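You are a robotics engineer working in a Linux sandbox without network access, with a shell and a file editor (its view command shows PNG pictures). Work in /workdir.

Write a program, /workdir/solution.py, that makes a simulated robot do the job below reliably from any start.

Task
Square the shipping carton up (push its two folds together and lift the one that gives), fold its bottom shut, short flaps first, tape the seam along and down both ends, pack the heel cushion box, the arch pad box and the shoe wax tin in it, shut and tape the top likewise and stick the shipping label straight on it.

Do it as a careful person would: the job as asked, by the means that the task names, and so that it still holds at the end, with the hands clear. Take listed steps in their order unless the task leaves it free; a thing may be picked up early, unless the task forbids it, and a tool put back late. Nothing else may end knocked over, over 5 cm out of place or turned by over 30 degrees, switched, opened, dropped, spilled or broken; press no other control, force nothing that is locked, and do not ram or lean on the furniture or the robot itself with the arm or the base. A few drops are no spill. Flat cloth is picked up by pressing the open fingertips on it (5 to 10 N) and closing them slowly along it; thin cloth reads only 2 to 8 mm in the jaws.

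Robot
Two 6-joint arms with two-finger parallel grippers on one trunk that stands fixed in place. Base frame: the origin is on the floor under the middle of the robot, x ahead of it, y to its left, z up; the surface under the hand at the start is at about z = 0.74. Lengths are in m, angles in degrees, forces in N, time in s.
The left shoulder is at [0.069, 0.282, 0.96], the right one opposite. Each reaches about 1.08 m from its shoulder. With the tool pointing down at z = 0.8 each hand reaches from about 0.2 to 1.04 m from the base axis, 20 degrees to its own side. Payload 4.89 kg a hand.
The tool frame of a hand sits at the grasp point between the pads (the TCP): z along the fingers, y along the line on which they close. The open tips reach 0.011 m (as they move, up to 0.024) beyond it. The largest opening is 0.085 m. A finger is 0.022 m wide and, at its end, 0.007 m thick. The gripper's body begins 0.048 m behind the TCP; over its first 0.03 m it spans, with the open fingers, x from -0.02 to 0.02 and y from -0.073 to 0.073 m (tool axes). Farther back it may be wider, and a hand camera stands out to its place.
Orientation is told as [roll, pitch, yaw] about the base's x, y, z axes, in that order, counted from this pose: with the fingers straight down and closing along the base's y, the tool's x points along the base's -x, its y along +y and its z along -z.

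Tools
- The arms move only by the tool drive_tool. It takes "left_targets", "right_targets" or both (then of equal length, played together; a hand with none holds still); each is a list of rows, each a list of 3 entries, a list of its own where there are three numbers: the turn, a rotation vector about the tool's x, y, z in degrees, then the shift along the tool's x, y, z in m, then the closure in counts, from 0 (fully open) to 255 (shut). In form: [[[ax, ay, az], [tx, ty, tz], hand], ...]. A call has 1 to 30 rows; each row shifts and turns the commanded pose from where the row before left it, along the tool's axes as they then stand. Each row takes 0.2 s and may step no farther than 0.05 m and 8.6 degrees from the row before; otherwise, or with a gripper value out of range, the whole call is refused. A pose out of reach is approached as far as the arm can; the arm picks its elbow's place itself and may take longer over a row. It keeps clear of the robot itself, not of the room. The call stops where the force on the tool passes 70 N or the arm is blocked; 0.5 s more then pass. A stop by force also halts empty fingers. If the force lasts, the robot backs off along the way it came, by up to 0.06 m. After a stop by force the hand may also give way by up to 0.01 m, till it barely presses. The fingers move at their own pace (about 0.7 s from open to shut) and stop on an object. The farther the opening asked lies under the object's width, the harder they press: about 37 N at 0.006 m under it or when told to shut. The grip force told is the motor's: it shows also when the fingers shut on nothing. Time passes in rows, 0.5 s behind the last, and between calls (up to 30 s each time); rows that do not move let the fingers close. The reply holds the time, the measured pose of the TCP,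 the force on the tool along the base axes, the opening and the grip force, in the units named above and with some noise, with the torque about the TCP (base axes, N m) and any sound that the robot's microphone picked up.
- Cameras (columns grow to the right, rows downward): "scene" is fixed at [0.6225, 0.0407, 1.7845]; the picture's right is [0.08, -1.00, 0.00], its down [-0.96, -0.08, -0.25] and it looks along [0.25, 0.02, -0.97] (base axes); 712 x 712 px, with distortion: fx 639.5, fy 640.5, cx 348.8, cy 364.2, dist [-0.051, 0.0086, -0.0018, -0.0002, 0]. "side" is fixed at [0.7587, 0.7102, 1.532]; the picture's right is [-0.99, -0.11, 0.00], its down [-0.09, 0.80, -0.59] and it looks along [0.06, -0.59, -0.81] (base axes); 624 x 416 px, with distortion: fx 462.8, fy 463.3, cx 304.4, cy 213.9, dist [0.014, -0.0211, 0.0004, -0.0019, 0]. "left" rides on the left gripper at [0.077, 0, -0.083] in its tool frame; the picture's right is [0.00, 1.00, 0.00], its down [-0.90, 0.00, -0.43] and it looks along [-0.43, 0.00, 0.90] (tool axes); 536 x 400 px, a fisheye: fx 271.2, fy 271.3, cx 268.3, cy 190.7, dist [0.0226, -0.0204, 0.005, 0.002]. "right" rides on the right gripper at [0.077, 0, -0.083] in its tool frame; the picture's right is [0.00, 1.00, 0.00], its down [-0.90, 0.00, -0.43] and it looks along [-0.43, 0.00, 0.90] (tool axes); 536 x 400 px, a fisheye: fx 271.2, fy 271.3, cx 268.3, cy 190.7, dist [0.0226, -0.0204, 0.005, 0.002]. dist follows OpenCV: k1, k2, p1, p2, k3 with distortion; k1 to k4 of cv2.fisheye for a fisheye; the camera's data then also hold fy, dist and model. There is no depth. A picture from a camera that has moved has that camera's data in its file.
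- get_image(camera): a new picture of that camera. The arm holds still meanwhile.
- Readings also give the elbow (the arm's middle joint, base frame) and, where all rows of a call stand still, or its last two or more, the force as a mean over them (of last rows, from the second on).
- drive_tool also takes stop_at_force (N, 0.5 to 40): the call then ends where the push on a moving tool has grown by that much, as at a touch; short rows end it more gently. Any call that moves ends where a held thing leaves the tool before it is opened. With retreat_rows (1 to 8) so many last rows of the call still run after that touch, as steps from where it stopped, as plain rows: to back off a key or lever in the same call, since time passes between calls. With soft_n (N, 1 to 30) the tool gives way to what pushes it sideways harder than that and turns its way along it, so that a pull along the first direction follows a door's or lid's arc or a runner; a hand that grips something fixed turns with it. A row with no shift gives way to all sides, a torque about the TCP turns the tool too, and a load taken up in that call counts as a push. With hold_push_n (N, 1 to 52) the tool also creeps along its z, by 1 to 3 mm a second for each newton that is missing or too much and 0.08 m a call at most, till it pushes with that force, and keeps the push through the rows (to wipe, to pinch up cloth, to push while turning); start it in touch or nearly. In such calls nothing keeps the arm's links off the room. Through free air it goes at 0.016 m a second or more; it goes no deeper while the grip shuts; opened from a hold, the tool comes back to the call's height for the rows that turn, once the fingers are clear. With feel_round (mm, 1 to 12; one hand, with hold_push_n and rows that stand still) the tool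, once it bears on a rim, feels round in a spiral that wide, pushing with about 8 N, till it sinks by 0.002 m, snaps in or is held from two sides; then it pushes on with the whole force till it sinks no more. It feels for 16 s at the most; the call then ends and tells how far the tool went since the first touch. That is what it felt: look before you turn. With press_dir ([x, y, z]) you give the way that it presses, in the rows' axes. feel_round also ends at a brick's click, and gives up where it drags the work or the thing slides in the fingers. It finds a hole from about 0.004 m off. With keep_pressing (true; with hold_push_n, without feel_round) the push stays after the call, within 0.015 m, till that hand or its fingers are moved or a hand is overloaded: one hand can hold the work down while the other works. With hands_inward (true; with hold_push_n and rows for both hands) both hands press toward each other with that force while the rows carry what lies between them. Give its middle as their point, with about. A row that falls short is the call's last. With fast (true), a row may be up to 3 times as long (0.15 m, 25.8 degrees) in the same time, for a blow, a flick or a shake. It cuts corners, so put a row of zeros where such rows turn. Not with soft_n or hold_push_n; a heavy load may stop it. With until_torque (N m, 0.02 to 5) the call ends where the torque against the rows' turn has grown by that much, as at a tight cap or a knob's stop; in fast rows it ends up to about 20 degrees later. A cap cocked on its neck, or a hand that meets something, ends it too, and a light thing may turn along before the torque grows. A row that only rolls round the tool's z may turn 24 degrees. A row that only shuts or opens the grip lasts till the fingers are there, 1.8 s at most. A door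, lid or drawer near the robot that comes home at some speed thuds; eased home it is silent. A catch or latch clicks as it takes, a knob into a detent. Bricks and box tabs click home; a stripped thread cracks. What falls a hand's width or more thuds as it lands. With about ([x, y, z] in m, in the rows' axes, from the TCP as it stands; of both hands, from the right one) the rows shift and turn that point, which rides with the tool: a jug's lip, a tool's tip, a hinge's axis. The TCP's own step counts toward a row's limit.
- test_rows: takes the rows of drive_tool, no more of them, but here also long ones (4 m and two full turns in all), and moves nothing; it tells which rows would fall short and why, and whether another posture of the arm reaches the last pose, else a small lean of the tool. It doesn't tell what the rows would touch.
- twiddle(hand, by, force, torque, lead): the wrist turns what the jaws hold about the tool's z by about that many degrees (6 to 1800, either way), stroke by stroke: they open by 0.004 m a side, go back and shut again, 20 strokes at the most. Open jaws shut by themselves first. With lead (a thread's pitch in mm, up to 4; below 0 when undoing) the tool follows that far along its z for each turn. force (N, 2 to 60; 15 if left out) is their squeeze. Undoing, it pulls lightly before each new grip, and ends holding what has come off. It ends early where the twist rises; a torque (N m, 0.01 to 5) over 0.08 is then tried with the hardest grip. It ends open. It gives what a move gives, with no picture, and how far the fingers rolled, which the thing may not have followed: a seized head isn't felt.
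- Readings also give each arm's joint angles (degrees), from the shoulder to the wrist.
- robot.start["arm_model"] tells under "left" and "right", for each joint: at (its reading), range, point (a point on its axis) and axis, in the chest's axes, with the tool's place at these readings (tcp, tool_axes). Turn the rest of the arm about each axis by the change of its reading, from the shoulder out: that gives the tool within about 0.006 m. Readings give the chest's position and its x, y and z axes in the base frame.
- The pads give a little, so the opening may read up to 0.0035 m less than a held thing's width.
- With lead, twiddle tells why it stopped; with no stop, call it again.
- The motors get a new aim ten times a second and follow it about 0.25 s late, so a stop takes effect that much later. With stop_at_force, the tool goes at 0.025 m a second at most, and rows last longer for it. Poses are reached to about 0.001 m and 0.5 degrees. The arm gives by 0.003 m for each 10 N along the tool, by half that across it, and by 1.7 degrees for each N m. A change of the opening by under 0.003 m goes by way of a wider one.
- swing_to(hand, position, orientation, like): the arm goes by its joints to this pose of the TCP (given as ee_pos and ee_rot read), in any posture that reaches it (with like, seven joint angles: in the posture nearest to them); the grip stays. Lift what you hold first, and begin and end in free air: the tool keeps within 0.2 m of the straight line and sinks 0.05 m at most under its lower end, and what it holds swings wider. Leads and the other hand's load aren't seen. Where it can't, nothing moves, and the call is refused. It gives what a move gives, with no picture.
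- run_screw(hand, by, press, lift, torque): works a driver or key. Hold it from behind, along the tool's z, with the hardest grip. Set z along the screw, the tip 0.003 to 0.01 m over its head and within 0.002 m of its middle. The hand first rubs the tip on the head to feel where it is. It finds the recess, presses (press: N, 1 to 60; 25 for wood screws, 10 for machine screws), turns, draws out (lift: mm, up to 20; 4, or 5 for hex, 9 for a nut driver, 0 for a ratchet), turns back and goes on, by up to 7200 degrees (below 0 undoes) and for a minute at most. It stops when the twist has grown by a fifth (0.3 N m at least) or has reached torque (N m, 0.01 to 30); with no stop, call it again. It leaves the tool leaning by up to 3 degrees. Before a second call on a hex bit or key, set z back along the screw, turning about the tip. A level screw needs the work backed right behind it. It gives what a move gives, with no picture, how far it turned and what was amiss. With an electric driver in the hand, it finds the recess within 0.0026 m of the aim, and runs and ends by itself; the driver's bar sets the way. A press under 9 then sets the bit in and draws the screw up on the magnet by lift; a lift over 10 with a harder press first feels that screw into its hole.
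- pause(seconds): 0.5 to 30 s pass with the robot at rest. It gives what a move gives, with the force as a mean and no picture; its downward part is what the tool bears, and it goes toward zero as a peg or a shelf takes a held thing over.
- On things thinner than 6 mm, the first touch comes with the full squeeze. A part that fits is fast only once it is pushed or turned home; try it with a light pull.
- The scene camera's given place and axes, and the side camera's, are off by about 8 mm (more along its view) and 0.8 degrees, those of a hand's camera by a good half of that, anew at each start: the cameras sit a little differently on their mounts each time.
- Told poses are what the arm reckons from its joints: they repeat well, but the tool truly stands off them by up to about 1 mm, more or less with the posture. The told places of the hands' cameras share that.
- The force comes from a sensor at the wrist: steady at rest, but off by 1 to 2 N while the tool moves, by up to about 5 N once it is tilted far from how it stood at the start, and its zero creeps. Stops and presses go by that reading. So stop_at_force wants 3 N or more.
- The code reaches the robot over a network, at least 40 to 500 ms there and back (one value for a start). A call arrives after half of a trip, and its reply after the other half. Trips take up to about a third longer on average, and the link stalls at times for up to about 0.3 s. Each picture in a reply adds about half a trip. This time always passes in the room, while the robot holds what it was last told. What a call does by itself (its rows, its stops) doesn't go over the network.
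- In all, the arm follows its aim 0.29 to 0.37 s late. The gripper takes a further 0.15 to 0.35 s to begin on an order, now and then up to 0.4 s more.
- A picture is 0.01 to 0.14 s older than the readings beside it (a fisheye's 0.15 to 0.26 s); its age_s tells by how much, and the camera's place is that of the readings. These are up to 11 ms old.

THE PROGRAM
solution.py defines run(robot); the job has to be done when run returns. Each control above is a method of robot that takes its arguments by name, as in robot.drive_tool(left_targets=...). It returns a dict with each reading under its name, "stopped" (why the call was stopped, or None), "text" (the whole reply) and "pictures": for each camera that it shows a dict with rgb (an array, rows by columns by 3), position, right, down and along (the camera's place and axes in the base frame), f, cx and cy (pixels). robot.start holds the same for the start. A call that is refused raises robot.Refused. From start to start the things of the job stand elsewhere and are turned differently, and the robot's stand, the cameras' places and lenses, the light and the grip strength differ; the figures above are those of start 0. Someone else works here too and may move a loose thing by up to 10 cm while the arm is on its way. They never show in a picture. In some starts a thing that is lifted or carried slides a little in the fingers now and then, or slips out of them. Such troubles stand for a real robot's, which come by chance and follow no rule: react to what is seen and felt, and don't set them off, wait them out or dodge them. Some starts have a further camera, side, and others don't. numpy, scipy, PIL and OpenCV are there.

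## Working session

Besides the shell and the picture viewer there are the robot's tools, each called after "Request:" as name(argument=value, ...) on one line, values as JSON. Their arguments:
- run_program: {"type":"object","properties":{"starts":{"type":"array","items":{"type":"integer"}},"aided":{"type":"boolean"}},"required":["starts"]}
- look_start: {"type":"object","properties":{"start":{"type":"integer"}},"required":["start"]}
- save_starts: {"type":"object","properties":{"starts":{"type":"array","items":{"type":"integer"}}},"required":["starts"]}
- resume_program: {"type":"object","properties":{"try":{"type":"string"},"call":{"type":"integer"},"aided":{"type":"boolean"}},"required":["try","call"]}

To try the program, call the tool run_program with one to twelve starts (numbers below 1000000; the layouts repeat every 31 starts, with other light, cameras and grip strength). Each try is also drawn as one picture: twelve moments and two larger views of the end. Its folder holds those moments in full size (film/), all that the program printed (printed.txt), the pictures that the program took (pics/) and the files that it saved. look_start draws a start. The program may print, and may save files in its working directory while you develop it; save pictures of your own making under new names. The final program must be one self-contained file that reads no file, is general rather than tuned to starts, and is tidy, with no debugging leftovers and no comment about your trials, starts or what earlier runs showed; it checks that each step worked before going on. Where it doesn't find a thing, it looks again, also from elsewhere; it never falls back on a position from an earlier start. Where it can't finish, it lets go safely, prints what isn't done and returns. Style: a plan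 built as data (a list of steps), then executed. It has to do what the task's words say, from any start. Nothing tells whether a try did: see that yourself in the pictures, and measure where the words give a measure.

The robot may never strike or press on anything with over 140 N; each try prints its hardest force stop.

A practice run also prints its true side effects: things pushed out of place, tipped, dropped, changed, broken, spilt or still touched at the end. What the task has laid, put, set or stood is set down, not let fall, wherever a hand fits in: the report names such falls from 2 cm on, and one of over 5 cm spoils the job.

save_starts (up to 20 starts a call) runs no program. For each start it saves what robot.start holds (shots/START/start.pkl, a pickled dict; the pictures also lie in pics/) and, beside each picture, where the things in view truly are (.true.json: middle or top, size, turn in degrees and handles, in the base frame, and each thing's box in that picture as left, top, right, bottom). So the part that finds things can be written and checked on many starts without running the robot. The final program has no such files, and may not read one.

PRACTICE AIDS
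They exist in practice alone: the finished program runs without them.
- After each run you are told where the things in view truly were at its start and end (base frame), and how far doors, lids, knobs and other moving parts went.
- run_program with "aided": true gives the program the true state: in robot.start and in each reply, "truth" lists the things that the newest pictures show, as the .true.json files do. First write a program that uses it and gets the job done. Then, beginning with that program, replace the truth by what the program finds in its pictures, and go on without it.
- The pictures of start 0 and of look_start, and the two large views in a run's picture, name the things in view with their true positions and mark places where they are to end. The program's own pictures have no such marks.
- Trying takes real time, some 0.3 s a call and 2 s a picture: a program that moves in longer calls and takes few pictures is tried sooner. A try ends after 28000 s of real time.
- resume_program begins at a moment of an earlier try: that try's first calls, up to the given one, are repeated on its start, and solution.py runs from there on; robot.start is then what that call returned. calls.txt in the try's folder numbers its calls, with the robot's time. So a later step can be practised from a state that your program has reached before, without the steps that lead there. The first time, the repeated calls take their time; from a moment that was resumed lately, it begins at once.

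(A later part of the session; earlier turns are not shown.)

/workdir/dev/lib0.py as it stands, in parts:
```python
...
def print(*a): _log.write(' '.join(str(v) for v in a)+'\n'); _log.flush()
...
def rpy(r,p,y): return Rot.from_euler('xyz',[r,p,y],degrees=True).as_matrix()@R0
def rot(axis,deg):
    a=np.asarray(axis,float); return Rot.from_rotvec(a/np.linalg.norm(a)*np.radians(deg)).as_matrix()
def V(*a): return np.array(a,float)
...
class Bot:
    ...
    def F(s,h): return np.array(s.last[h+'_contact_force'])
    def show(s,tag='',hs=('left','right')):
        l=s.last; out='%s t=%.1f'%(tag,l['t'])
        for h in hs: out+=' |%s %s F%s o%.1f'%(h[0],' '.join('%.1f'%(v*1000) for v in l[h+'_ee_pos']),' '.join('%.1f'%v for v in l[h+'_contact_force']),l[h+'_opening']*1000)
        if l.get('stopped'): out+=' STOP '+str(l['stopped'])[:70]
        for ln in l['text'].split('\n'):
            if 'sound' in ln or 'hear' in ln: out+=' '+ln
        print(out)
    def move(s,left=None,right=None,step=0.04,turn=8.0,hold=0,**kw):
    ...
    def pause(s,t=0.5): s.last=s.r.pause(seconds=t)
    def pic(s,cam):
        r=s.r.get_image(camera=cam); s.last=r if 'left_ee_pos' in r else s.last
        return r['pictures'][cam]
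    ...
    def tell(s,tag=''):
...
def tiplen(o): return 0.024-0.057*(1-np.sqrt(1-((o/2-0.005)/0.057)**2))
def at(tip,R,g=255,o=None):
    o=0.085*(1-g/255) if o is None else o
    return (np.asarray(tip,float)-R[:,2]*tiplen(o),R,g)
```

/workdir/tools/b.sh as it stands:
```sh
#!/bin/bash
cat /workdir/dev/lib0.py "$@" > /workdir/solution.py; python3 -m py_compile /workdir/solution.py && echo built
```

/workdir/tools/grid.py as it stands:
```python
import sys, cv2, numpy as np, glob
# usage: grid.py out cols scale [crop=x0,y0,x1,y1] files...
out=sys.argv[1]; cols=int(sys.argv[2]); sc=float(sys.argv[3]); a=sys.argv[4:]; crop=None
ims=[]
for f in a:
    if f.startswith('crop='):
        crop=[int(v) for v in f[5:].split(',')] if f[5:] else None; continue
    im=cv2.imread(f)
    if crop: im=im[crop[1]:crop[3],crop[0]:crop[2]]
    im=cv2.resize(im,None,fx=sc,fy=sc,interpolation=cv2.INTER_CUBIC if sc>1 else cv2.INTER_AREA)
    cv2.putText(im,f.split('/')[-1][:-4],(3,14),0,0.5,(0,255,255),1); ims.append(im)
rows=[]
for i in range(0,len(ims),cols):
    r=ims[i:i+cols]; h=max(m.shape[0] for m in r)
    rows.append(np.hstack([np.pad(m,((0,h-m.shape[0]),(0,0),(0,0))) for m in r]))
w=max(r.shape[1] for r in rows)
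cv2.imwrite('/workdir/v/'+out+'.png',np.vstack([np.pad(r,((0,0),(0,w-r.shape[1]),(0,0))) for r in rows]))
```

```bash
cd /workdir; cat > tools/last.sh <<'EOF'
#!/bin/bash
# last.sh cols scale [pattern]
d=$(ls -d /workdir/runs/*/ | tail -1); echo $d; cat $d/log.txt | cut -c1-260; tail -5 $d/printed.txt | cut -c1-200
python3 /workdir/tools/grid.py a ${1:-3} ${2:-0.8} $(ls $d/pics/*${3}*.png | grep -v /000_)
EOF
chmod +x tools/last.sh; tools/last.sh
```

```text
/workdir/runs/005_start2/
L t=6.2 |l 787.5 204.9 765.4 F-0.9 -1.5 2.3 o0.0
  T  bw=178 carton[0.788, 0.07, 0.742] y-90.0 t0 lw=2 rw=2
R t=8.4 |l 787.8 207.7 765.9 F-1.4 0.2 2.5 o0.0 |r 788.3 -220.2 763.4 F-0.4 -1.1 -0.2 o52.4 STOP stopped in row 1 (right hand): the force on the tool changed by as muc
  T  bw=178 carton[0.789, 0.084, 0.742] y-90.0 t0 lw=2 rw=2
  T  bw=178 carton[0.789, 0.084, 0.742] y-90.0 t0 lw=2 rw=2
5 t=9.9 |l 787.7 207.6 765.7 F-1.0 -1.2 2.6 o0.0 |r 787.8 -221.4 772.3 F-0.2 -1.0 -0.7 o52.4
  T  bw=178 carton[0.789, 0.083, 0.742] y-90.0 t0 lw=2
10 t=11.2 |l 787.7 207.5 765.7 F-0.9 -1.4 2.6 o0.0 |r 787.4 -220.1 785.5 F-1.0 0.3 -0.6 o52.4
  T  bw=178 carton[0.789, 0.083, 0.742] y-90.0 t0 lw=2
20 t=12.9 |l 787.7 207.4 765.7 F-0.7 -1.7 2.5 o0.0 |r 788.0 -214.0 812.7 F-0.7 0.3 -0.6 o52.4
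  T  bw=178 carton[0.789, 0.083, 0.742] y-90.0 t0 lw=2
35 t=14.8 |l 787.7 207.4 765.7 F-0.9 -1.7 3.1 o0.0 |r 787.5 -194.5 849.5 F-0.7 0.0 -0.4 o52.4
  T  bw=178 carton[0.789, 0.083, 0.742] y-90.0 t0 lw=2
50 t=16.7 |l 787.7 207.4 765.6 F-1.0 -1.8 2.9 o0.0 |r 787.7 -164.4 878.7 F-1.7 0.2 0.0 o52.4
  T  bw=178 carton[0.789, 0.083, 0.742] y-90.0 t0 lw=2
70 t=19.0 |l 787.7 207.4 765.6 F-1.2 -1.7 2.9 o0.0 |r 787.4 -112.5 903.2 F-1.0 -0.1 -0.4 o52.4
  T  bw=178 carton[0.789, 0.083, 0.742] y-90.0 t0 lw=2 rw=2
90 t=21.4 |l 787.7 207.4 765.7 F-0.7 -2.2 2.4 o0.0 |r 787.5 -54.0 912.2 F-1.8 0.4 -1.3 o52.4
  T  bw=178 carton[0.789, 0.083, 0.742] y-90.0 t0 lw=2 rw=2
  T  bw=178 carton[0.789, 0.083, 0.742] y-90.0 t0 lw=2 rw=2
 t=24.3 |l 787.7 207.4 765.6 F-0.9 -1.7 2.5 o0.0 |r 787.4 -133.1 912.5 F-1.8 0.3 -0.8 o52.4
  T  bw=178 carton[0.789, 0.083, 0.742] y-90.0 t0 lw=2 rw=2
  T  bw=178 carton[0.789, 0.083, 0.742] y-90.0 t0 lw=2 rw=2
```

View /workdir/v/a.png

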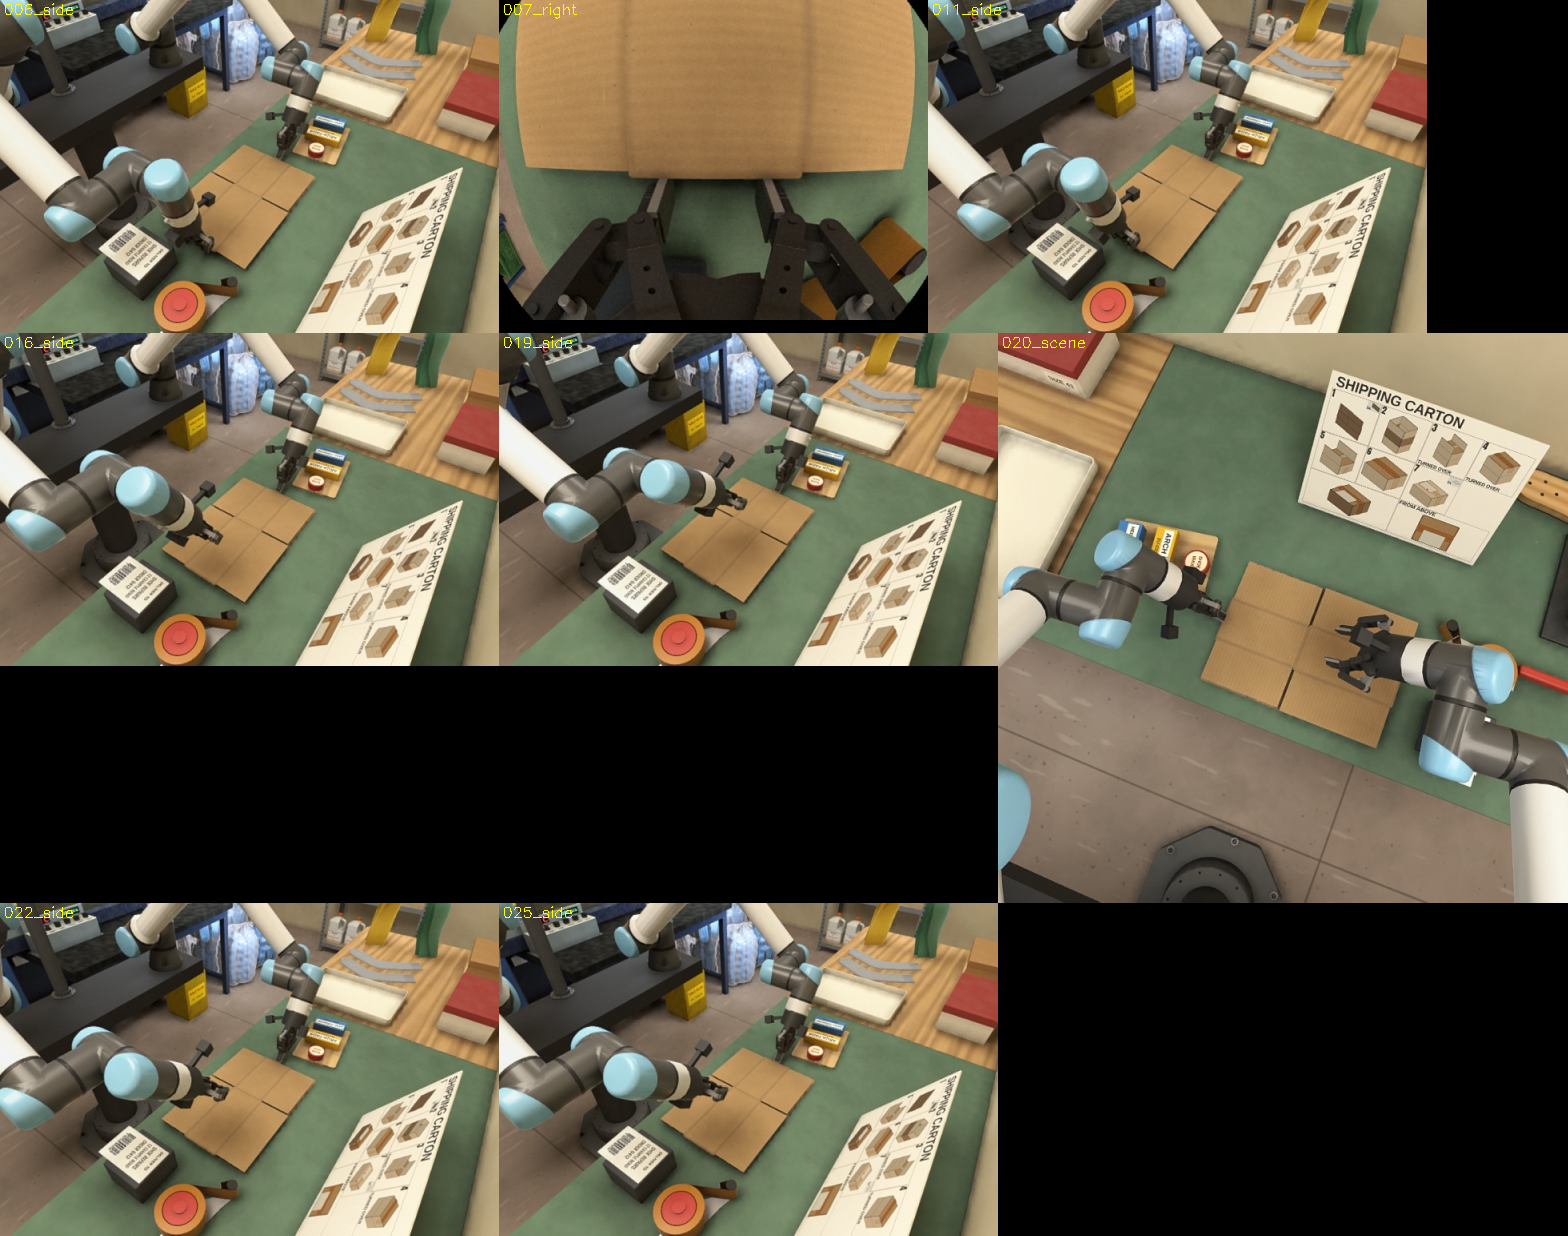

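```bash
cd /workdir; cat > dev/e2.py <<'EOF'
def run(robot):
    b=Bot(robot,{'left':255,'right':100})
    RR=lambda a: rot(X,a)@rpy(0,0,-90)
    b.show()
    b.move(right=(b.p['right']+Y*0.005,None)); b.show('squeeze'); b.tell()
    p0=b.p['right']+b.R['right'][:,2]*tiplen(0.052); th0=np.radians(2)
    for th in (5,10,20,35,50,70,90):
        t=np.radians(th)
        d=V(0,-0.18*(np.cos(t)-np.cos(th0)),0.18*(np.sin(t)-np.sin(th0)))
        d[2]-=min(0.015,0.0003*(th-2))
        b.move(right=at(p0+d,RR(10+th*0.4),100),step=0.01); b.show(th); b.tell()
        if th in(10,50,90): b.pic('side')
    b.move(right=(b.p['right']-Y*0.10+Z*0.0,None),step=0.02); b.show(); b.tell()
    b.pause(5); b.pic('side'); b.tell()
EOF
tools/b.sh dev/e2.py; head -8 runs/005_start2/calls.txt
```

```text
built
1 3.6 s drive_tool
2 5.1 s drive_tool
3 6.2 s drive_tool
4 8.4 s drive_tool
5 8.6 s get_image
6 8.8 s get_image
7 9.9 s drive_tool
8 11.2 s drive_tool
```

Request:
resume_program(try="005_start2", call=4, aided=true)

```text
start 2: the program ran to its end; ended at 30 s after 14 calls; force stops 1, the hardest at 78 N; side effects: none; picture: runs/006_start2/film.png
truly, at the start (base frame, m): shipping carton middle [0.788, 0.07, 0.742], turned -90.0 degrees; heel cushion box middle [0.853, 0.449, 0.767], turned -171.0 degrees; shipping carton inside top [0.743, 0.07, 0.833], turned -90.0 degrees; arch pad box middle [0.865, 0.37, 0.764], turned -171.0 degrees; shoe wax tin middle [0.877, 0.292, 0.761], turned -171.0 degrees; shipping label middle [0.709, -0.34, 0.815], turned -90.0 degrees; shipping carton back bottom flap middle [0.692, -0.11, 0.752], turned to 0.0 degrees (shut 90.0, open 0.0); shipping carton right bottom flap middle [0.696, -0.13, 0.745], turned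 to -0.0 degrees (shut 90.0, open 0.0); shipping carton back wall middle [0.788, -0.11, 0.752], turned to 178.0 degrees (shut 90.0, open 0.0); shipping carton right wall middle [0.788, -0.13, 0.745], turned to 2.0 degrees (shut 90.0, open 0.0); label feeder middle [0.723, -0.34, 0.777], turned -90.0 degrees; shipping carton back top flap middle [0.884, -0.11, 0.752], turned to 0.0 degrees (shut 90.0, open 0.0); shipping carton right top flap middle [0.88, -0.13, 0.745], turned to -0.0 degrees (shut 90.0, open 0.0); shipping carton front bottom flap middle [0.692, 0.07, 0.742], turned to 0.0 degrees (shut 90.0, open 0.0); shipping carton left bottom flap middle [0.696, 0.09, 0.749], turned to 0.0 degrees (shut 90.0, open 0.0); shipping carton left wall middle [0.788, 0.09, 0.749], turned to 2.0 degrees (shut 90.0, open 0.0)
truly, at the end (base frame, m): shipping carton middle [0.793, 0.126, 0.742], turned -90.0 degrees; heel cushion box middle [0.853, 0.449, 0.767], turned -171.0 degrees; shipping carton inside top [0.748, 0.126, 0.834], turned -90.0 degrees; arch pad box middle [0.865, 0.37, 0.764], turned -171.0 degrees; shoe wax tin middle [0.877, 0.292, 0.761], turned -171.0 degrees; shipping label middle [0.709, -0.34, 0.815], turned -90.0 degrees; shipping carton left wall middle [0.792, 0.146, 0.749], turned to 2.0 degrees (shut 90.0, open 0.0); shipping carton left bottom flap middle [0.7, 0.146, 0.749], turned to 0.3 degrees (shut 90.0, open 0.0); shipping carton left top flap middle [0.885, 0.147, 0.749], turned to 0.3 degrees (shut 90.0, open 0.0); shipping carton front bottom flap middle [0.696, 0.126, 0.742], turned to 0.0 degrees (shut 90.0, open 0.0); shipping carton front top flap middle [0.889, 0.127, 0.742], turned to -0.0 degrees (shut 90.0, open 0.0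); order board middle [0.865, 0.372, 0.744], turned -171.0 degrees; label feeder middle [0.723, -0.34, 0.777], turned -90.0 degrees; shipping carton right wall middle [0.794, -0.074, 0.745], turned to 2.0 degrees (shut 90.0, open 0.0); shipping carton back wall middle [0.794, -0.054, 0.752], turned to 178.0 degrees (shut 90.0, open 0.0); shipping carton right bottom flap middle [0.701, -0.074, 0.745], turned to -0.0 degrees (shut 90.0, open 0.0)
truly, parts that move: shipping carton back bottom flap turns from 90 (shut) to 0 (open) degrees: 0 at the start, 0 to 0.4 on the way, 0.4 at the end; shipping carton right bottom flap turns from 90 (shut) to 0 (open) degrees: -0 at the start, -0 to -0 on the way, -0 at the end; shipping carton back wall turns from 90 (shut) to 0 (open) degrees: 178 at the start, 178 to 178 on the way, 178 at the end; shipping carton right wall turns from 90 (shut) to 0 (open) degrees: 2 at the start, 2 to 2 on the way, 2 at the end; shipping carton back top flap turns from 90 (shut) to 0 (open) degrees: 0 at the start, 0 to 0 on the way, 0 at the end; shipping carton right top flap turns from 90 (shut) to 0 (open) degrees: -0 at the start, -0.1 to -0 on the way, -0.1 at the end; shipping carton front bottom flap turns from 90 (shut) to 0 (open) degrees: 0 at the start, 0 to 0 on the way, 0 at the end; shipping carton left bottom flap turns from 90 (shut) to 0 (open) degrees: 0 at the start, 0 to 0.3 on the way, 0.3 at the end
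```

```bash
cd /workdir; tools/last.sh 2 0.9
```

```text
/workdir/runs/006_start2/
 t=8.4 |l 788.1 207.7 765.9 F-1.4 0.2 2.5 o0.0 |r 788.0 -220.3 763.6 F-0.4 -1.1 -0.2 o52.4 STOP stopped in row 1 (right hand): the force on the tool changed by as muc
squeeze t=9.4 |l 788.1 208.8 766.1 F-1.0 1.3 4.6 o0.0 |r 788.0 -218.2 763.7 F-0.7 -5.3 -1.8 o52.4
  T  bw=178 carton[0.789, 0.086, 0.742] y-90.0 t0 lw=2 rw=2
5 t=10.5 |l 788.0 208.4 766.4 F-0.4 2.3 3.7 o0.0 |r 788.2 -218.6 771.3 F0.3 -4.0 -1.0 o52.4
  T  bw=178 carton[0.789, 0.086, 0.744] y-90.0 t1 lw=2 rw=2
10 t=11.8 |l 788.0 208.7 766.4 F-1.0 3.3 3.8 o0.0 |r 787.9 -218.1 785.5 F-1.4 -6.8 -1.3 o52.4
  T  bw=178 carton[0.789, 0.086, 0.748] y-90.0 t3 lw=2 rw=2
20 t=13.5 |l 788.0 211.4 766.8 F-0.7 9.4 3.4 o0.0 |r 788.4 -213.5 813.2 F-1.1 -12.9 0.7 o52.4
  T  bw=178 carton[0.789, 0.09, 0.756] y-90.0 t7 lw=2
35 t=15.8 |l 788.8 210.5 771.1 F-0.6 6.7 12.2 o0.0 |r 788.9 -195.3 851.2 F-0.8 -11.8 2.8 o49.7
  T  bw=178 carton[0.789, 0.103, 0.767] y-90.0 t13 lw=2
50 t=17.6 |l 789.2 210.7 772.9 F-2.2 7.6 16.3 o0.0 |r 786.9 -161.5 879.6 F-1.0 -4.1 -0.8 o52.1
  T  bw=178 carton[0.789, 0.109, 0.783] y-90.0 t22 lw=2
SHORT right [ 0.788 -0.106  0.908] [ 0.7906 -0.1261  0.9212] []
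70 t=19.9 |l 789.6 217.3 774.3 F-1.0 23.9 17.1 o0.0 |r 790.6 -126.1 921.2 F-2.0 -42.7 22.5 o52.4
  T  bw=178 carton[0.791, 0.121, 0.795] y-90.0 t29 lw=2
90 t=21.5 |l 791.4 225.8 780.5 F-4.3 -0.4 11.8 o0.0 |r 791.7 -106.6 924.2 F-0.3 -1.8 -1.4 o52.1 STOP stopped in row 5 (right hand): the force on the tool passed its limit 
  T  bw=178 carton[0.792, 0.139, 0.796] y-90.0 t30 lw=2
 t=23.6 |l 791.7 224.7 777.8 F-0.4 -1.6 2.3 o0.0 |r 792.4 -208.0 925.9 F-1.0 1.1 -0.9 o52.1
  T  bw=178 carton[0.793, 0.126, 0.742] y-90.0 t0 lw=2
  T  bw=178 carton[0.793, 0.126, 0.742] y-90.0 t0 lw=2
```

View /workdir/v/a.png

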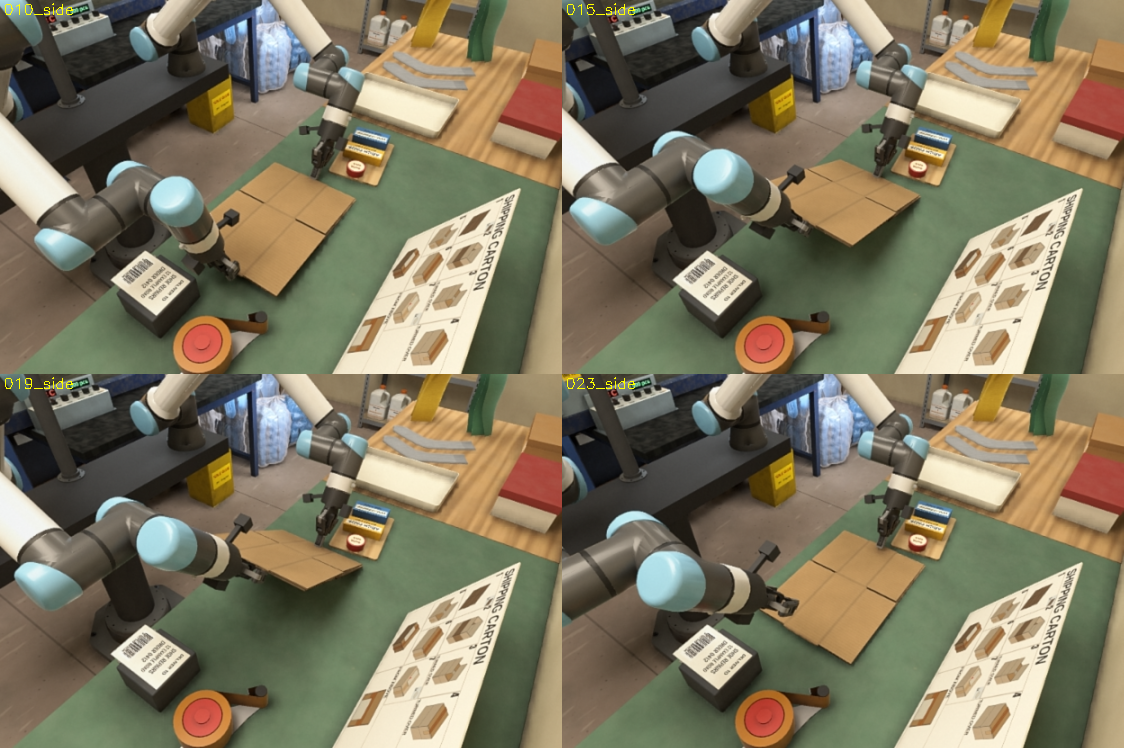

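```bash
cd /workdir; cat > dev/e2.py <<'EOF'
def run(robot):
    b=Bot(robot)
    RR=lambda a: rot(X,a)@rpy(0,0,-90)
    cx=0.788; yl=0.182; yr=-0.222
    b.move(left=at(V(cx,yl+0.02,0.85),RR(0),100),right=at(V(cx,yr-0.02,0.85),RR(5),100),hold=2)
    b.move(left=at(V(cx,yl+0.02,0.7415),RR(0),100),right=at(V(cx,yr-0.02,0.7435),RR(5),100))
    b.move(left=(b.p['left']-Y*0.008,None)); b.show('L',['left']); b.tell()
    b.move(right=(b.p['right']+Y*0.04,None),stop_at_force=8); b.show('R'); b.tell()
    b.move(right=(b.p['right']+Y*0.006,None)); b.show('squeeze'); b.tell()
    b.move(right=(b.p['right']+Y*0.0015+Z*0.03,None),step=0.01); b.show('lift'); b.tell()
    for i in range(10):
        b.move(right=(b.p['right']+Y*0.002,None)); b.show('squeeze'); b.tell()
        if abs(b.F('right')[1])>52: break
    b.pic('side'); b.pic('left')
EOF
tools/b.sh dev/e2.py
```

```text
built
```

Request:
run_program(starts=[2], aided=true)

```text
start 2: the program ran to its end; ended at 22 s after 18 calls; force stops 0; side effects: order carton right is still touched; order carton left is still touched; picture: runs/007_start2/film.png
truly, at the start (base frame, m): shipping carton middle [0.788, 0.07, 0.742], turned -90.0 degrees; heel cushion box middle [0.853, 0.449, 0.767], turned -171.0 degrees; shipping carton inside top [0.743, 0.07, 0.833], turned -90.0 degrees; arch pad box middle [0.865, 0.37, 0.764], turned -171.0 degrees; shoe wax tin middle [0.877, 0.292, 0.761], turned -171.0 degrees; shipping label middle [0.709, -0.34, 0.815], turned -90.0 degrees; shipping carton back bottom flap middle [0.692, -0.11, 0.752], turned to 0.0 degrees (shut 90.0, open 0.0); shipping carton right bottom flap middle [0.696, -0.13, 0.745], turned to -0.0 degrees (shut 90.0, open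 0.0); shipping carton back wall middle [0.788, -0.11, 0.752], turned to 178.0 degrees (shut 90.0, open 0.0); shipping carton right wall middle [0.788, -0.13, 0.745], turned to 2.0 degrees (shut 90.0, open 0.0); label feeder middle [0.723, -0.34, 0.777], turned -90.0 degrees; shipping carton back top flap middle [0.884, -0.11, 0.752], turned to 0.0 degrees (shut 90.0, open 0.0); shipping carton right top flap middle [0.88, -0.13, 0.745], turned to -0.0 degrees (shut 90.0, open 0.0); shipping carton front bottom flap middle [0.692, 0.07, 0.742], turned to 0.0 degrees (shut 90.0, open 0.0); shipping carton left bottom flap middle [0.696, 0.09, 0.749], turned to 0.0 degrees (shut 90.0, open 0.0); shipping carton left wall middle [0.788, 0.09, 0.749], turned to 2.0 degrees (shut 90.0, open 0.0)
truly, at the end (base frame, m): shipping carton middle [0.789, 0.087, 0.742], turned -90.0 degrees; heel cushion box middle [0.853, 0.449, 0.767], turned -171.0 degrees; shipping carton inside top [0.744, 0.087, 0.833], turned -90.0 degrees; arch pad box middle [0.865, 0.37, 0.764], turned -171.0 degrees; shoe wax tin middle [0.877, 0.292, 0.761], turned -171.0 degrees; shipping label middle [0.709, -0.34, 0.815], turned -90.0 degrees; shipping carton left wall middle [0.789, 0.11, 0.764], turned to 11.9 degrees (shut 90.0, open 0.0); shipping carton back wall middle [0.789, -0.089, 0.783], turned to 168.1 degrees (shut 90.0, open 0.0); shipping carton left top flap middle [0.881, 0.11, 0.764], turned to -0.0 degrees (shut 90.0, open 0.0); shipping carton left bottom flap middle [0.696, 0.109, 0.764], turned to -0.0 degrees (shut 90.0, open 0.0); shipping carton right top flap middle [0.882, -0.111, 0.76], turned to -0.0 degrees (shut 90.0, open 0.0); label feeder middle [0.723, -0.34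, 0.777], turned -90.0 degrees; shipping carton front top flap middle [0.885, 0.087, 0.742], turned to 0.0 degrees (shut 90.0, open 0.0); shipping carton front bottom flap middle [0.693, 0.087, 0.742], turned to 0.0 degrees (shut 90.0, open 0.0); shipping carton back top flap middle [0.885, -0.089, 0.783], turned to -0.0 degrees (shut 90.0, open 0.0); shipping carton back bottom flap middle [0.693, -0.089, 0.783], turned to -0.0 degrees (shut 90.0, open 0.0)
truly, parts that move: shipping carton back bottom flap turns from 90 (shut) to 0 (open) degrees: 0 at the start, 0 to 0 on the way, -0 at the end; shipping carton right bottom flap turns from 90 (shut) to 0 (open) degrees: -0 at the start, -0 to -0 on the way, -0 at the end; shipping carton back wall turns from 90 (shut) to 0 (open) degrees: 178 at the start, 168.1 to 178 on the way, 168.1 at the end; shipping carton right wall turns from 90 (shut) to 0 (open) degrees: 2 at the start, 2 to 11.9 on the way, 11.9 at the end; shipping carton back top flap turns from 90 (shut) to 0 (open) degrees: 0 at the start, 0 to 0 on the way, -0 at the end; shipping carton right top flap turns from 90 (shut) to 0 (open) degrees: -0 at the start, -0 to -0 on the way, -0 at the end; shipping carton front bottom flap turns from 90 (shut) to 0 (open) degrees: 0 at the start, 0 to 0 on the way, 0 at the end; shipping carton left bottom flap turns from 90 (shut) to 0 (open) degrees: 0 at the start, 0 to 0 on the way, -0 at the end
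```

```bash
cd /workdir; tools/last.sh 2 0.9
```

```text
/workdir/runs/007_start2/
L t=6.2 |l 787.7 194.1 761.7 F-0.3 0.5 0.3 o52.4
  T  bw=178 carton[0.788, 0.07, 0.742] y-90.0 t0 lw=2 rw=2
R t=8.1 |l 787.9 196.8 761.6 F-0.4 1.6 0.1 o52.4 |r 788.8 -226.8 763.9 F-0.2 -0.9 -0.8 o52.4 STOP stopped in row 1 (right hand): the force on the tool changed by as muc
  T  bw=178 carton[0.788, 0.076, 0.742] y-90.0 t0 lw=2 rw=2
squeeze t=9.2 |l 788.1 199.6 761.5 F-0.8 8.2 0.2 o52.4 |r 788.4 -223.3 764.1 F0.4 -9.3 -1.3 o52.4
  T  bw=178 carton[0.788, 0.079, 0.742] y-90.0 t0 lw=2 rw=2
lift t=10.8 |l 788.1 199.8 761.5 F-0.6 8.1 0.4 o52.4 |r 787.8 -222.2 792.7 F-0.6 -8.7 -0.2 o52.4
  T  bw=178 carton[0.788, 0.079, 0.75] y-90.0 t4 lw=2 rw=2
squeeze t=11.9 |l 788.3 200.2 761.5 F-0.6 9.7 0.4 o52.4 |r 788.2 -221.3 793.7 F-0.7 -12.1 -0.3 o52.4
  T  bw=178 carton[0.788, 0.08, 0.75] y-90.0 t4 lw=2 rw=2
squeeze t=13.0 |l 788.1 201.2 761.6 F-0.3 11.7 0.7 o52.4 |r 788.3 -220.3 793.6 F0.1 -13.0 -0.2 o52.4
  T  bw=178 carton[0.788, 0.081, 0.75] y-90.0 t4 lw=2 rw=2
squeeze t=14.1 |l 788.4 202.3 761.4 F-0.9 15.4 1.1 o52.4 |r 788.1 -219.1 793.9 F-0.1 -16.3 -0.4 o52.4
  T  bw=178 carton[0.788, 0.082, 0.75] y-90.0 t4 lw=2 rw=2
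squeeze t=15.1 |l 788.5 203.4 761.5 F0.0 17.4 0.7 o52.4 |r 788.9 -217.9 793.7 F-0.5 -19.5 0.6 o52.4
  T  bw=178 carton[0.788, 0.083, 0.75] y-90.0 t4 lw=2 rw=2
squeeze t=16.2 |l 788.6 204.1 761.7 F-0.3 18.9 1.1 o52.4 |r 788.4 -217.0 793.8 F0.0 -22.2 0.8 o52.4
  T  bw=178 carton[0.788, 0.084, 0.75] y-90.0 t4 lw=2 rw=2
squeeze t=17.3 |l 788.8 204.8 761.8 F-0.8 21.4 1.1 o52.4 |r 788.9 -216.2 793.9 F-0.4 -24.1 0.8 o52.4
  T  bw=178 carton[0.789, 0.085, 0.75] y-90.0 t4 lw=2 rw=2
squeeze t=18.4 |l 789.0 205.7 761.6 F-1.1 24.5 1.5 o52.4 |r 788.9 -215.0 793.7 F-0.4 -26.6 0.4 o52.4
  T  bw=178 carton[0.789, 0.086, 0.75] y-90.0 t4 lw=2 rw=2
squeeze t=19.4 |l 789.0 206.2 761.6 F-1.0 25.9 1.8 o52.4 |r 789.0 -214.4 794.2 F-0.7 -28.9 1.0 o52.4
  T  bw=178 carton[0.789, 0.086, 0.75] y-90.0 t4 lw=2 rw=2
squeeze t=20.5 |l 788.9 206.6 761.9 F-0.7 26.8 1.2 o52.4 |r 789.0 -212.5 794.8 F-0.5 -30.0 3.0 o52.4
  T  bw=168 carton[0.789, 0.086, 0.742] y-90.0 t0 lw=12 rw=12
squeeze t=21.5 |l 788.9 207.4 761.8 F-0.4 29.0 1.2 o52.4 |r 789.5 -211.3 795.2 F-0.8 -32.1 3.5 o52.4
  T  bw=168 carton[0.789, 0.087, 0.742] y-90.0 t0 lw=12 rw=12
```

```bash
cd /workdir; cat > dev/e2.py <<'EOF'
def run(robot):
    b=Bot(robot,{'left':100,'right':100})
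    RR=lambda a: rot(X,a)@rpy(0,0,-90)
    b.move(right=(b.p['right'],None),hold=2); b.show('still'); b.tell()
    B=V(0.789,-0.028,0.743)
    def tip(th,r,out):
        t=np.radians(th); u=V(0,-np.cos(t),np.sin(t)); n=V(0,-np.sin(t),-np.cos(t))
        return B+u*r+n*out
    def pose(th,r,a):
        R=RR(a); return at(tip(th,r,0.006)-R[:,0]*0.011,R,100)
    for th,r,a in ((16,0.180,7),(22,0.178,10),(30,0.176,15),(45,0.172,25),(60,0.168,35),(75,0.165,45)):
        b.move(right=pose(th,r,a),step=0.01); b.show(th); b.tell()
    b.pic('side')
    b.move(right=[pose(55,0.165,45),pose(30,0.165,40)],step=0.02); b.show('rel'); b.tell()
    b.pause(5); b.tell()
    b.move(left=at(V(0.788,0.204,0.752),RR(-25),100)); b.show('L')
    for th in (90,105):
        b.move(right=[pose(55,0.165,45),pose(75,0.165,45),pose(th,0.165,55)],step=0.02); b.show(th); b.tell()
        b.move(right=[pose(75,0.165,45),pose(45,0.165,45)],step=0.02); b.show('rel'); b.tell()
    b.pause(10); b.tell(); b.pic('side')
EOF
tools/b.sh dev/e2.py
```

```text
built
```

Request:
resume_program(try="007_start2", call=16, aided=true)

```text
start 2: the program ran to its end; ended at 66 s after 17 calls; force stops 0; side effects: order carton left is still touched; order carton right is still touched; picture: runs/008_start2/film.png
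truly, at the start (base frame, m): shipping carton middle [0.788, 0.07, 0.742], turned -90.0 degrees; heel cushion box middle [0.853, 0.449, 0.767], turned -171.0 degrees; shipping carton inside top [0.743, 0.07, 0.833], turned -90.0 degrees; arch pad box middle [0.865, 0.37, 0.764], turned -171.0 degrees; shoe wax tin middle [0.877, 0.292, 0.761], turned -171.0 degrees; shipping label middle [0.709, -0.34, 0.815], turned -90.0 degrees; shipping carton back bottom flap middle [0.692, -0.11, 0.752], turned to 0.0 degrees (shut 90.0, open 0.0); shipping carton right bottom flap middle [0.696, -0.13, 0.745], turned to -0.0 degrees (shut 90.0, open 0.0); shipping carton back wall middle [0.788, -0.11, 0.752], turned to 178.0 degrees (shut 90.0, open 0.0); shipping carton right wall middle [0.788, -0.13, 0.745], turned to 2.0 degrees (shut 90.0, open 0.0); label feeder middle [0.723, -0.34, 0.777], turned -90.0 degrees; shipping carton back top flap middle [0.884, -0.11, 0.752], turned to 0.0 degrees (shut 90.0, open 0.0); shipping carton right top flap middle [0.88, -0.13, 0.745], turned to -0.0 degrees (shut 90.0, open 0.0); shipping carton front bottom flap middle [0.692, 0.07, 0.742], turned to 0.0 degrees (shut 90.0, open 0.0); shipping carton left bottom flap middle [0.696, 0.09, 0.749], turned to 0.0 degrees (shut 90.0, open 0.0); shipping carton left wall middle [0.788, 0.09, 0.749], turned to 2.0 degrees (shut 90.0, open 0.0)
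truly, at the end (base frame, m): shipping carton middle [0.793, 0.099, 0.785], turned -90.0 degrees; heel cushion box middle [0.853, 0.449, 0.767], turned -171.0 degrees; shipping carton inside top [0.749, 0.136, 0.869], turned -90.0 degrees; arch pad box middle [0.865, 0.37, 0.764], turned -171.0 degrees; shoe wax tin middle [0.877, 0.292, 0.761], turned -171.0 degrees; shipping label middle [0.709, -0.34, 0.815], turned -90.0 degrees; shipping carton right wall middle [0.792, -0.073, 0.884], turned to 14.8 degrees (shut 90.0, open 0.0); shipping carton left wall middle [0.793, 0.132, 0.8], turned to 14.8 degrees (shut 90.0, open 0.0); shipping carton back wall middle [0.792, -0.041, 0.9], turned to 165.2 degrees (shut 90.0, open 0.0); shipping carton right bottom flap middle [0.699, -0.072, 0.884], turned to -0.2 degrees (shut 90.0, open 0.0); shipping carton right top flap middle [0.884, -0.074, 0.884], turned to -0.2 degrees (shut 90.0, open 0.0); shipping carton left bottom flap middle [0.701, 0.132, 0.8], turned to 0.0 degrees (shut 90.0, open 0.0); shipping carton back bottom flap middle [0.696, -0.04, 0.9], turned to 0.0 degrees (shut 90.0, open 0.0); shipping carton left top flap middle [0.886, 0.131, 0.8], turned to 0.0 degrees (shut 90.0, open 0.0); shipping carton back top flap middle [0.888, -0.041, 0.9], turned to 0.0 degrees (shut 90.0, open 0.0); shipping carton front bottom flap middle [0.697, 0.1, 0.785], turned to 0.0 degrees (shut 90.0, open 0.0)
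truly, parts that move: shipping carton back bottom flap turns from 90 (shut) to 0 (open) degrees: 0 at the start, 0 to 0 on the way, 0 at the end; shipping carton right bottom flap turns from 90 (shut) to 0 (open) degrees: -0 at the start, -0.2 to -0 on the way, -0.2 at the end; shipping carton back wall turns from 90 (shut) to 0 (open) degrees: 178 at the start, 135.3 to 178 on the way, 165.2 at the end; shipping carton right wall turns from 90 (shut) to 0 (open) degrees: 2 at the start, 2 to 44.7 on the way, 14.8 at the end; shipping carton back top flap turns from 90 (shut) to 0 (open) degrees: 0 at the start, 0 to 0 on the way, 0 at the end; shipping carton right top flap turns from 90 (shut) to 0 (open) degrees: -0 at the start, -0.2 to -0 on the way, -0.2 at the end; shipping carton front bottom flap turns from 90 (shut) to 0 (open) degrees: 0 at the start, 0 to 0 on the way, 0 at the end; shipping carton left bottom flap turns from 90 (shut) to 0 (open) degrees: 0 at the start, 0 to 0 on the way, 0 at the end
```

```bash
cd /workdir; tools/last.sh 2 0.9
```

```text
/workdir/runs/008_start2/
still t=23.0 |l 789.0 207.7 761.9 F-0.4 29.4 0.7 o52.4 |r 789.3 -211.3 795.1 F-0.8 -32.3 3.8 o52.4
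  T  bw=168 carton[0.789, 0.087, 0.742] y-90.0 t0 lw=12 rw=12
16 t=24.3 |l 788.8 206.0 761.9 F-0.6 24.4 0.8 o52.4 |r 788.8 -212.3 805.6 F-0.8 -22.2 3.7 o52.4
  T  bw=164 carton[0.789, 0.085, 0.742] y-90.0 t0 lw=16 rw=16
22 t=27.1 |l 788.8 205.9 761.8 F0.2 24.3 0.5 o52.4 |r 788.9 -206.9 823.0 F-1.4 -23.1 5.9 o52.4
  T  bw=158 carton[0.789, 0.085, 0.742] y-90.0 t0 lw=22 rw=22
30 t=28.6 |l 787.9 199.0 761.1 F-0.6 5.5 -0.1 o52.4 |r 787.4 -189.7 841.4 F-1.1 -5.3 1.1 o51.6
  T  bw=144 carton[0.788, 0.077, 0.742] y-90.0 t0 lw=36 rw=36
45 t=30.4 |l 787.9 197.0 761.4 F0.0 2.6 -0.5 o52.4 |r 787.7 -163.2 874.1 F-0.5 -2.8 -0.3 o51.6
  T  bw=135 carton[0.788, 0.074, 0.748] y-90.0 t3 lw=45 rw=45
60 t=32.3 |l 788.0 196.7 761.8 F-0.2 1.5 0.1 o52.4 |r 787.9 -128.3 895.9 F-0.9 -0.3 0.1 o51.6
  T  bw=139 carton[0.788, 0.076, 0.766] y-90.0 t13 lw=41 rw=41
75 t=34.2 |l 787.9 196.6 761.8 F-1.1 2.6 -0.3 o52.4 |r 787.9 -90.0 908.4 F-2.0 -3.7 0.3 o51.6
  T  bw=150 carton[0.788, 0.083, 0.788] y-90.0 t25 lw=30 rw=30
rel t=36.7 |l 788.0 196.5 761.8 F-0.6 0.0 0.3 o52.4 |r 787.6 -184.3 827.8 F-1.0 0.0 -1.1 o51.3
  T  bw=157 carton[0.788, 0.075, 0.755] y-90.0 t7 lw=23 rw=23
  T  bw=157 carton[0.788, 0.075, 0.754] y-90.0 t7 lw=23 rw=23
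L t=44.1 |l 787.2 202.1 770.2 F-1.4 -2.3 2.0 o52.4 |r 787.8 -183.7 826.9 F-0.7 -0.6 -1.5 o51.6
90 t=46.9 |l 787.8 203.6 771.7 F-1.0 2.0 6.0 o52.4 |r 787.4 -47.8 913.1 F-0.9 -0.9 -1.9 o51.6
  T  bw=168 carton[0.788, 0.103, 0.806] y-90.0 t36 lw=12 rw=12
rel t=49.4 |l 787.5 202.0 770.0 F-1.1 -0.5 2.2 o52.4 |r 787.7 -161.0 860.8 F-1.1 0.3 -1.2 o51.3
  T  bw=161 carton[0.788, 0.088, 0.768] y-90.0 t14 lw=19 rw=19
105 t=52.9 |l 788.8 212.4 775.6 F-1.0 26.1 10.4 o53.7 |r 790.6 -22.5 923.8 F-2.0 -40.9 25.8 o52.1
  T  bw=178 carton[0.79, 0.127, 0.813] y-90.0 t41 lw=2 rw=2
rel t=55.4 |l 787.6 202.1 775.4 F-4.0 0.4 7.5 o53.2 |r 787.3 -120.1 889.3 F0.2 -0.4 -1.7 o51.6 STOP stopped in row 9 (left hand): the held thing left the tool; the comman
  T  bw=165 carton[0.793, 0.099, 0.785] y-90.0 t23 lw=15 rw=15
  T  bw=165 carton[0.793, 0.099, 0.785] y-90.0 t23 lw=15 rw=15
```

View /workdir/v/a.png

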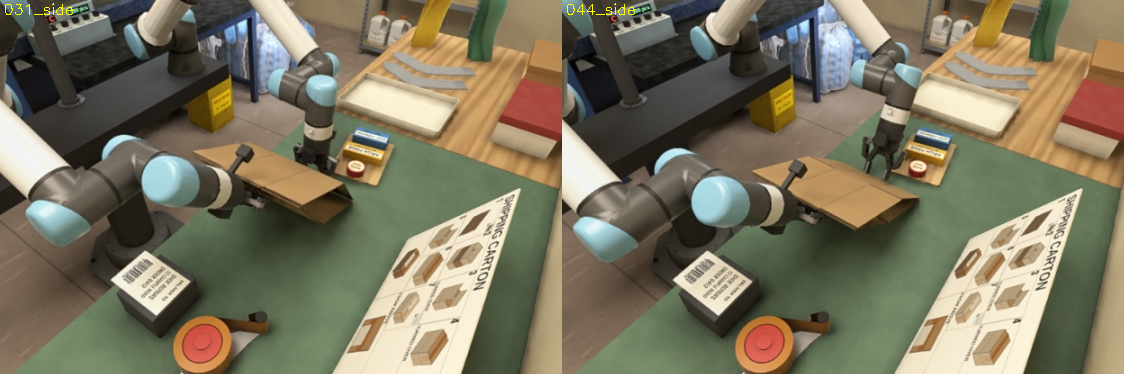

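```bash
cd /workdir; cat > dev/kin.py <<'EOF'

MIR=np.diag([1.,-1.,1.])
def ik(h,p,R,sgn=1):
    """joint angles (deg, 6), stretch (m), points; None if impossible"""
    p=np.asarray(p,float); x,z=R[:,0],R[:,2]
    if h=='left': p,x,z=MIR@p,MIR@x,MIR@z
    S=V(0.06,-0.42,0.96); W=p-0.242*z; d=W-S; r=np.hypot(d[0],d[1])
    if r<0.135: return None
    q1=np.arctan2(d[1],d[0])-np.arcsin(0.134/r); a=V(np.cos(q1),np.sin(q1),0); n=V(-np.sin(q1),np.cos(q1),0)
    q5=sgn*np.arccos(np.clip(z@n,-1,1)); e=-np.cross(n,z)/(np.sin(q5)+1e-12)
    W1=W-0.1*e-0.134*n; u,v=(W1-S)@a,(W1-S)[2]; D=np.hypot(u,v)
    q3=np.arccos(np.clip((D*D-0.425**2-0.392**2)/(2*0.425*0.392),-1,1))
    q2=np.arctan2(u,v)-np.arctan2(0.392*np.sin(q3),0.425+0.392*np.cos(q3))
    q4=np.degrees(q2+q3-np.arctan2(e@a,e[2]))+90; q4=(q4+76)%360-76
    q6=np.arctan2(np.cross(-e,x)@z,-e@x)
    E=S+0.425*(np.sin(q2)*a+np.cos(q2)*Z)
    caps=[(S+0.138*n,E+0.138*n,0.058),(E+0.138*n,E-0.02*n,0.058),(E+0.007*n,W1+0.007*n,0.042),(W1-0.02*n,W1+0.134*n,0.042),(W1+0.134*n-0.02*e,W,0.042),(W-0.02*z,W+0.11*z,0.042)]
    if h=='left': caps=[(MIR@A,MIR@B,r) for A,B,r in caps]
    return np.array([np.degrees(q1),np.degrees(q2),np.degrees(q3),q4,np.degrees(q5),np.degrees(q6)]),D,caps
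def hand_caps(p,R,o):
    t=tiplen(o); k=o/0.085; C=[]
    P=lambda x,y,z: p+R@V(x,y,z)
    C.append((P(0,0,-0.14),P(0,0,-0.105),0.0385))
    for s in(-1,1):
        for x in(-0.007,0.007):
            C.append((P(x,s*(o/2+0.0035),t-0.004),P(x,s*(o/2+0.0035),t-0.04),0.004))
        for x in(-0.008,0.008):
            f=P(x,s*(o/2+0.0257),t-0.051); c=P(x,s*(0.0552+0.007*k),-0.0635-0.024*k**1.5)
            C+=[(P(x,s*(o/2+0.007),t-0.035),f,0.006),(f,c,0.007)]
        for x in(-0.014,0.014): C.append((P(x,s*(o/2+0.0077),t-0.0445),P(x,s*0.0132,-0.0775),0.006))
    C.append((P(0,-0.02,-0.082),P(0,0.02,-0.082),0.02))
    C+=[(P(0.077,0,-0.083)-R@V(-0.43,0,0.9)*0.017,)*2+(0.024,),(P(0.03,0,-0.125),P(0.08,0,-0.115),0.01)]
    return C
def balls(caps):
    out=[]
    for A,B,r in caps:
        n=max(2,int(np.linalg.norm(B-A)/max(r*0.7,0.005))+1)
        out.append(np.c_[np.linspace(A,B,n),np.full(n,r)])
    return np.vstack(out)
def body(h,p,R,o,sgn=1):
    q,D,caps=ik(h,p,R,sgn); return balls(caps+hand_caps(p,R,o))
def gap(a,b): return (np.linalg.norm(a[:,None,:3]-b[None,:,:3],axis=2)-a[:,None,3]-b[None,:,3]).min()
def gapbox(a,c,R,size):
    d=np.abs((a[:,:3]-c)@R)-np.asarray(size)/2
    return (np.linalg.norm(np.maximum(d,0),axis=1)+np.minimum(d.max(1),0)-a[:,3]).min()
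def qs(h,p,R,*a,sgn=1):
    q,D,_=ik(h,p,R,sgn); return '%s D%.3f%s'%(np.round(q).astype(int).tolist(),D,'!' if D>0.812 else '')
EOF
sed -i 's#cat /workdir/dev/lib0.py#cat /workdir/dev/lib0.py /workdir/dev/kin.py#' tools/b.sh
cat > tools/env.py <<'EOF'
import os,builtins
_d=os.getcwd(); os.chdir('/tmp')
exec(open('/workdir/dev/lib0.py').read()); exec(open('/workdir/dev/kin.py').read())
os.chdir(_d); print=builtins.print
np.set_printoptions(precision=4,suppress=True,linewidth=200)
EOF
cat > /tmp/t.py <<'EOF'
exec(open('/workdir/tools/env.py').read())
print(qs('left',V(0.5387, 0.3173, 1.0638),rpy(-.14,.16,0)),qs('right',V(0.799, -0.3304, 0.9802),rpy(0,0,0)),qs('right',V(0.896, -0.3101, 0.9231),rpy(0,12.2,0)))
RR=lambda a: rot(X,a)@rpy(0,0,-90)
for th,a in((45,-10),(75,-15),(90,-20),(105,-20),(120,-20)):
    t=np.radians(th); C=V(0.789,-0.035-0.183*np.cos(t),0.743+0.183*np.sin(t))
    print(th,qs('right',*at(C,RR(a),100)), qs('right',*at(C,rot(Y,-20)@RR(a),100)))
EOF
python3 /tmp/t.py
cat > dev/e2.py <<'EOF'
def run(robot):
    b=Bot(robot,{'left':100,'right':100})
    RR=lambda a,p=0: rot(X,a)@rot(Y,p)@rpy(0,0,-90)
    B=V(0.789,-0.036,0.743)
    def pose(th,a,deep,p=0,over=0.006):
        t=np.radians(th); C=B+V(0,-np.cos(t),np.sin(t))*0.18; R=RR(a,p); n=R[:,0]
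        return at(C-n*(0.011+0.003-deep)+R[:,2]*over,R,100)
    for th,a,d in ((18,2,0.010),(25,0,0.006),(35,-5,0.004),(50,-10,0.003),(65,-15,0.003),(78,-18,0.003)):
        b.move(right=pose(th,a,d),step=0.01); b.show(th); b.tell()
    b.pic('right')
    b.move(left=[(b.p['left']+Y*0.015,None),(b.p['left']+V(-0.1,0.12,0.14),None)]); b.show('L'); b.tell()
    for th in (90,105,120):
        b.move(right=pose(th,-20,0.003,over=0.008),step=0.01); b.show(th); b.tell()
        if th==120: b.pic('side')
        b.move(right=[pose(th-15,-20,0.002),pose(th-30,-20,0.0),pose(th-45,-15,0.0)],step=0.02); b.show('rel'); b.tell()
        b.pause(2); b.tell()
        if th<120: b.move(right=[pose(th-30,-20,0.002),pose(th-15,-20,0.003),pose(th,-20,0.003)],step=0.02); b.tell()
    b.pause(10); b.tell(); b.pic('side')
EOF
tools/b.sh dev/e2.py
```

```text
[-4, -2, 103, 101, 90, -4] D0.508 [-3, 36, 66, 102, 90, -3] D0.684 [-2, 72, 4, 64, 90, -2] D0.816!
45 [13, 46, 62, 106, 100, 103] D0.699 [14, 39, 83, 139, 105, 104] D0.613
75 [20, 52, 44, 91, 104, 110] D0.757 [22, 42, 69, 124, 111, 112] D0.674
90 [24, 60, 27, 79, 108, 116] D0.794 [27, 47, 58, 114, 117, 118] D0.714
105 [27, 74, 0, 65, 108, 118] D0.819! [30, 52, 50, 109, 117, 122] D0.741
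120 [29, 76, 0, 66, 107, 121] D0.840! [32, 58, 41, 105, 117, 124] D0.766
built
```

```bash
cd /workdir; python3 - <<'EOF'
s=open('dev/e2.py').read()
s=s.replace("""        b.move(right=pose(th,a,d),step=0.01); b.show(th); b.tell()
""","""        sh=V(-0.02,-0.025,0)*(th>=50); B+=sh
        b.move(right=pose(th,a,d),left=(b.p['left']+sh,None),step=0.01); b.show(th); b.tell()
""")
open('dev/e2.py','w').write(s)
EOF
tools/b.sh dev/e2.py
```

```text
built
```

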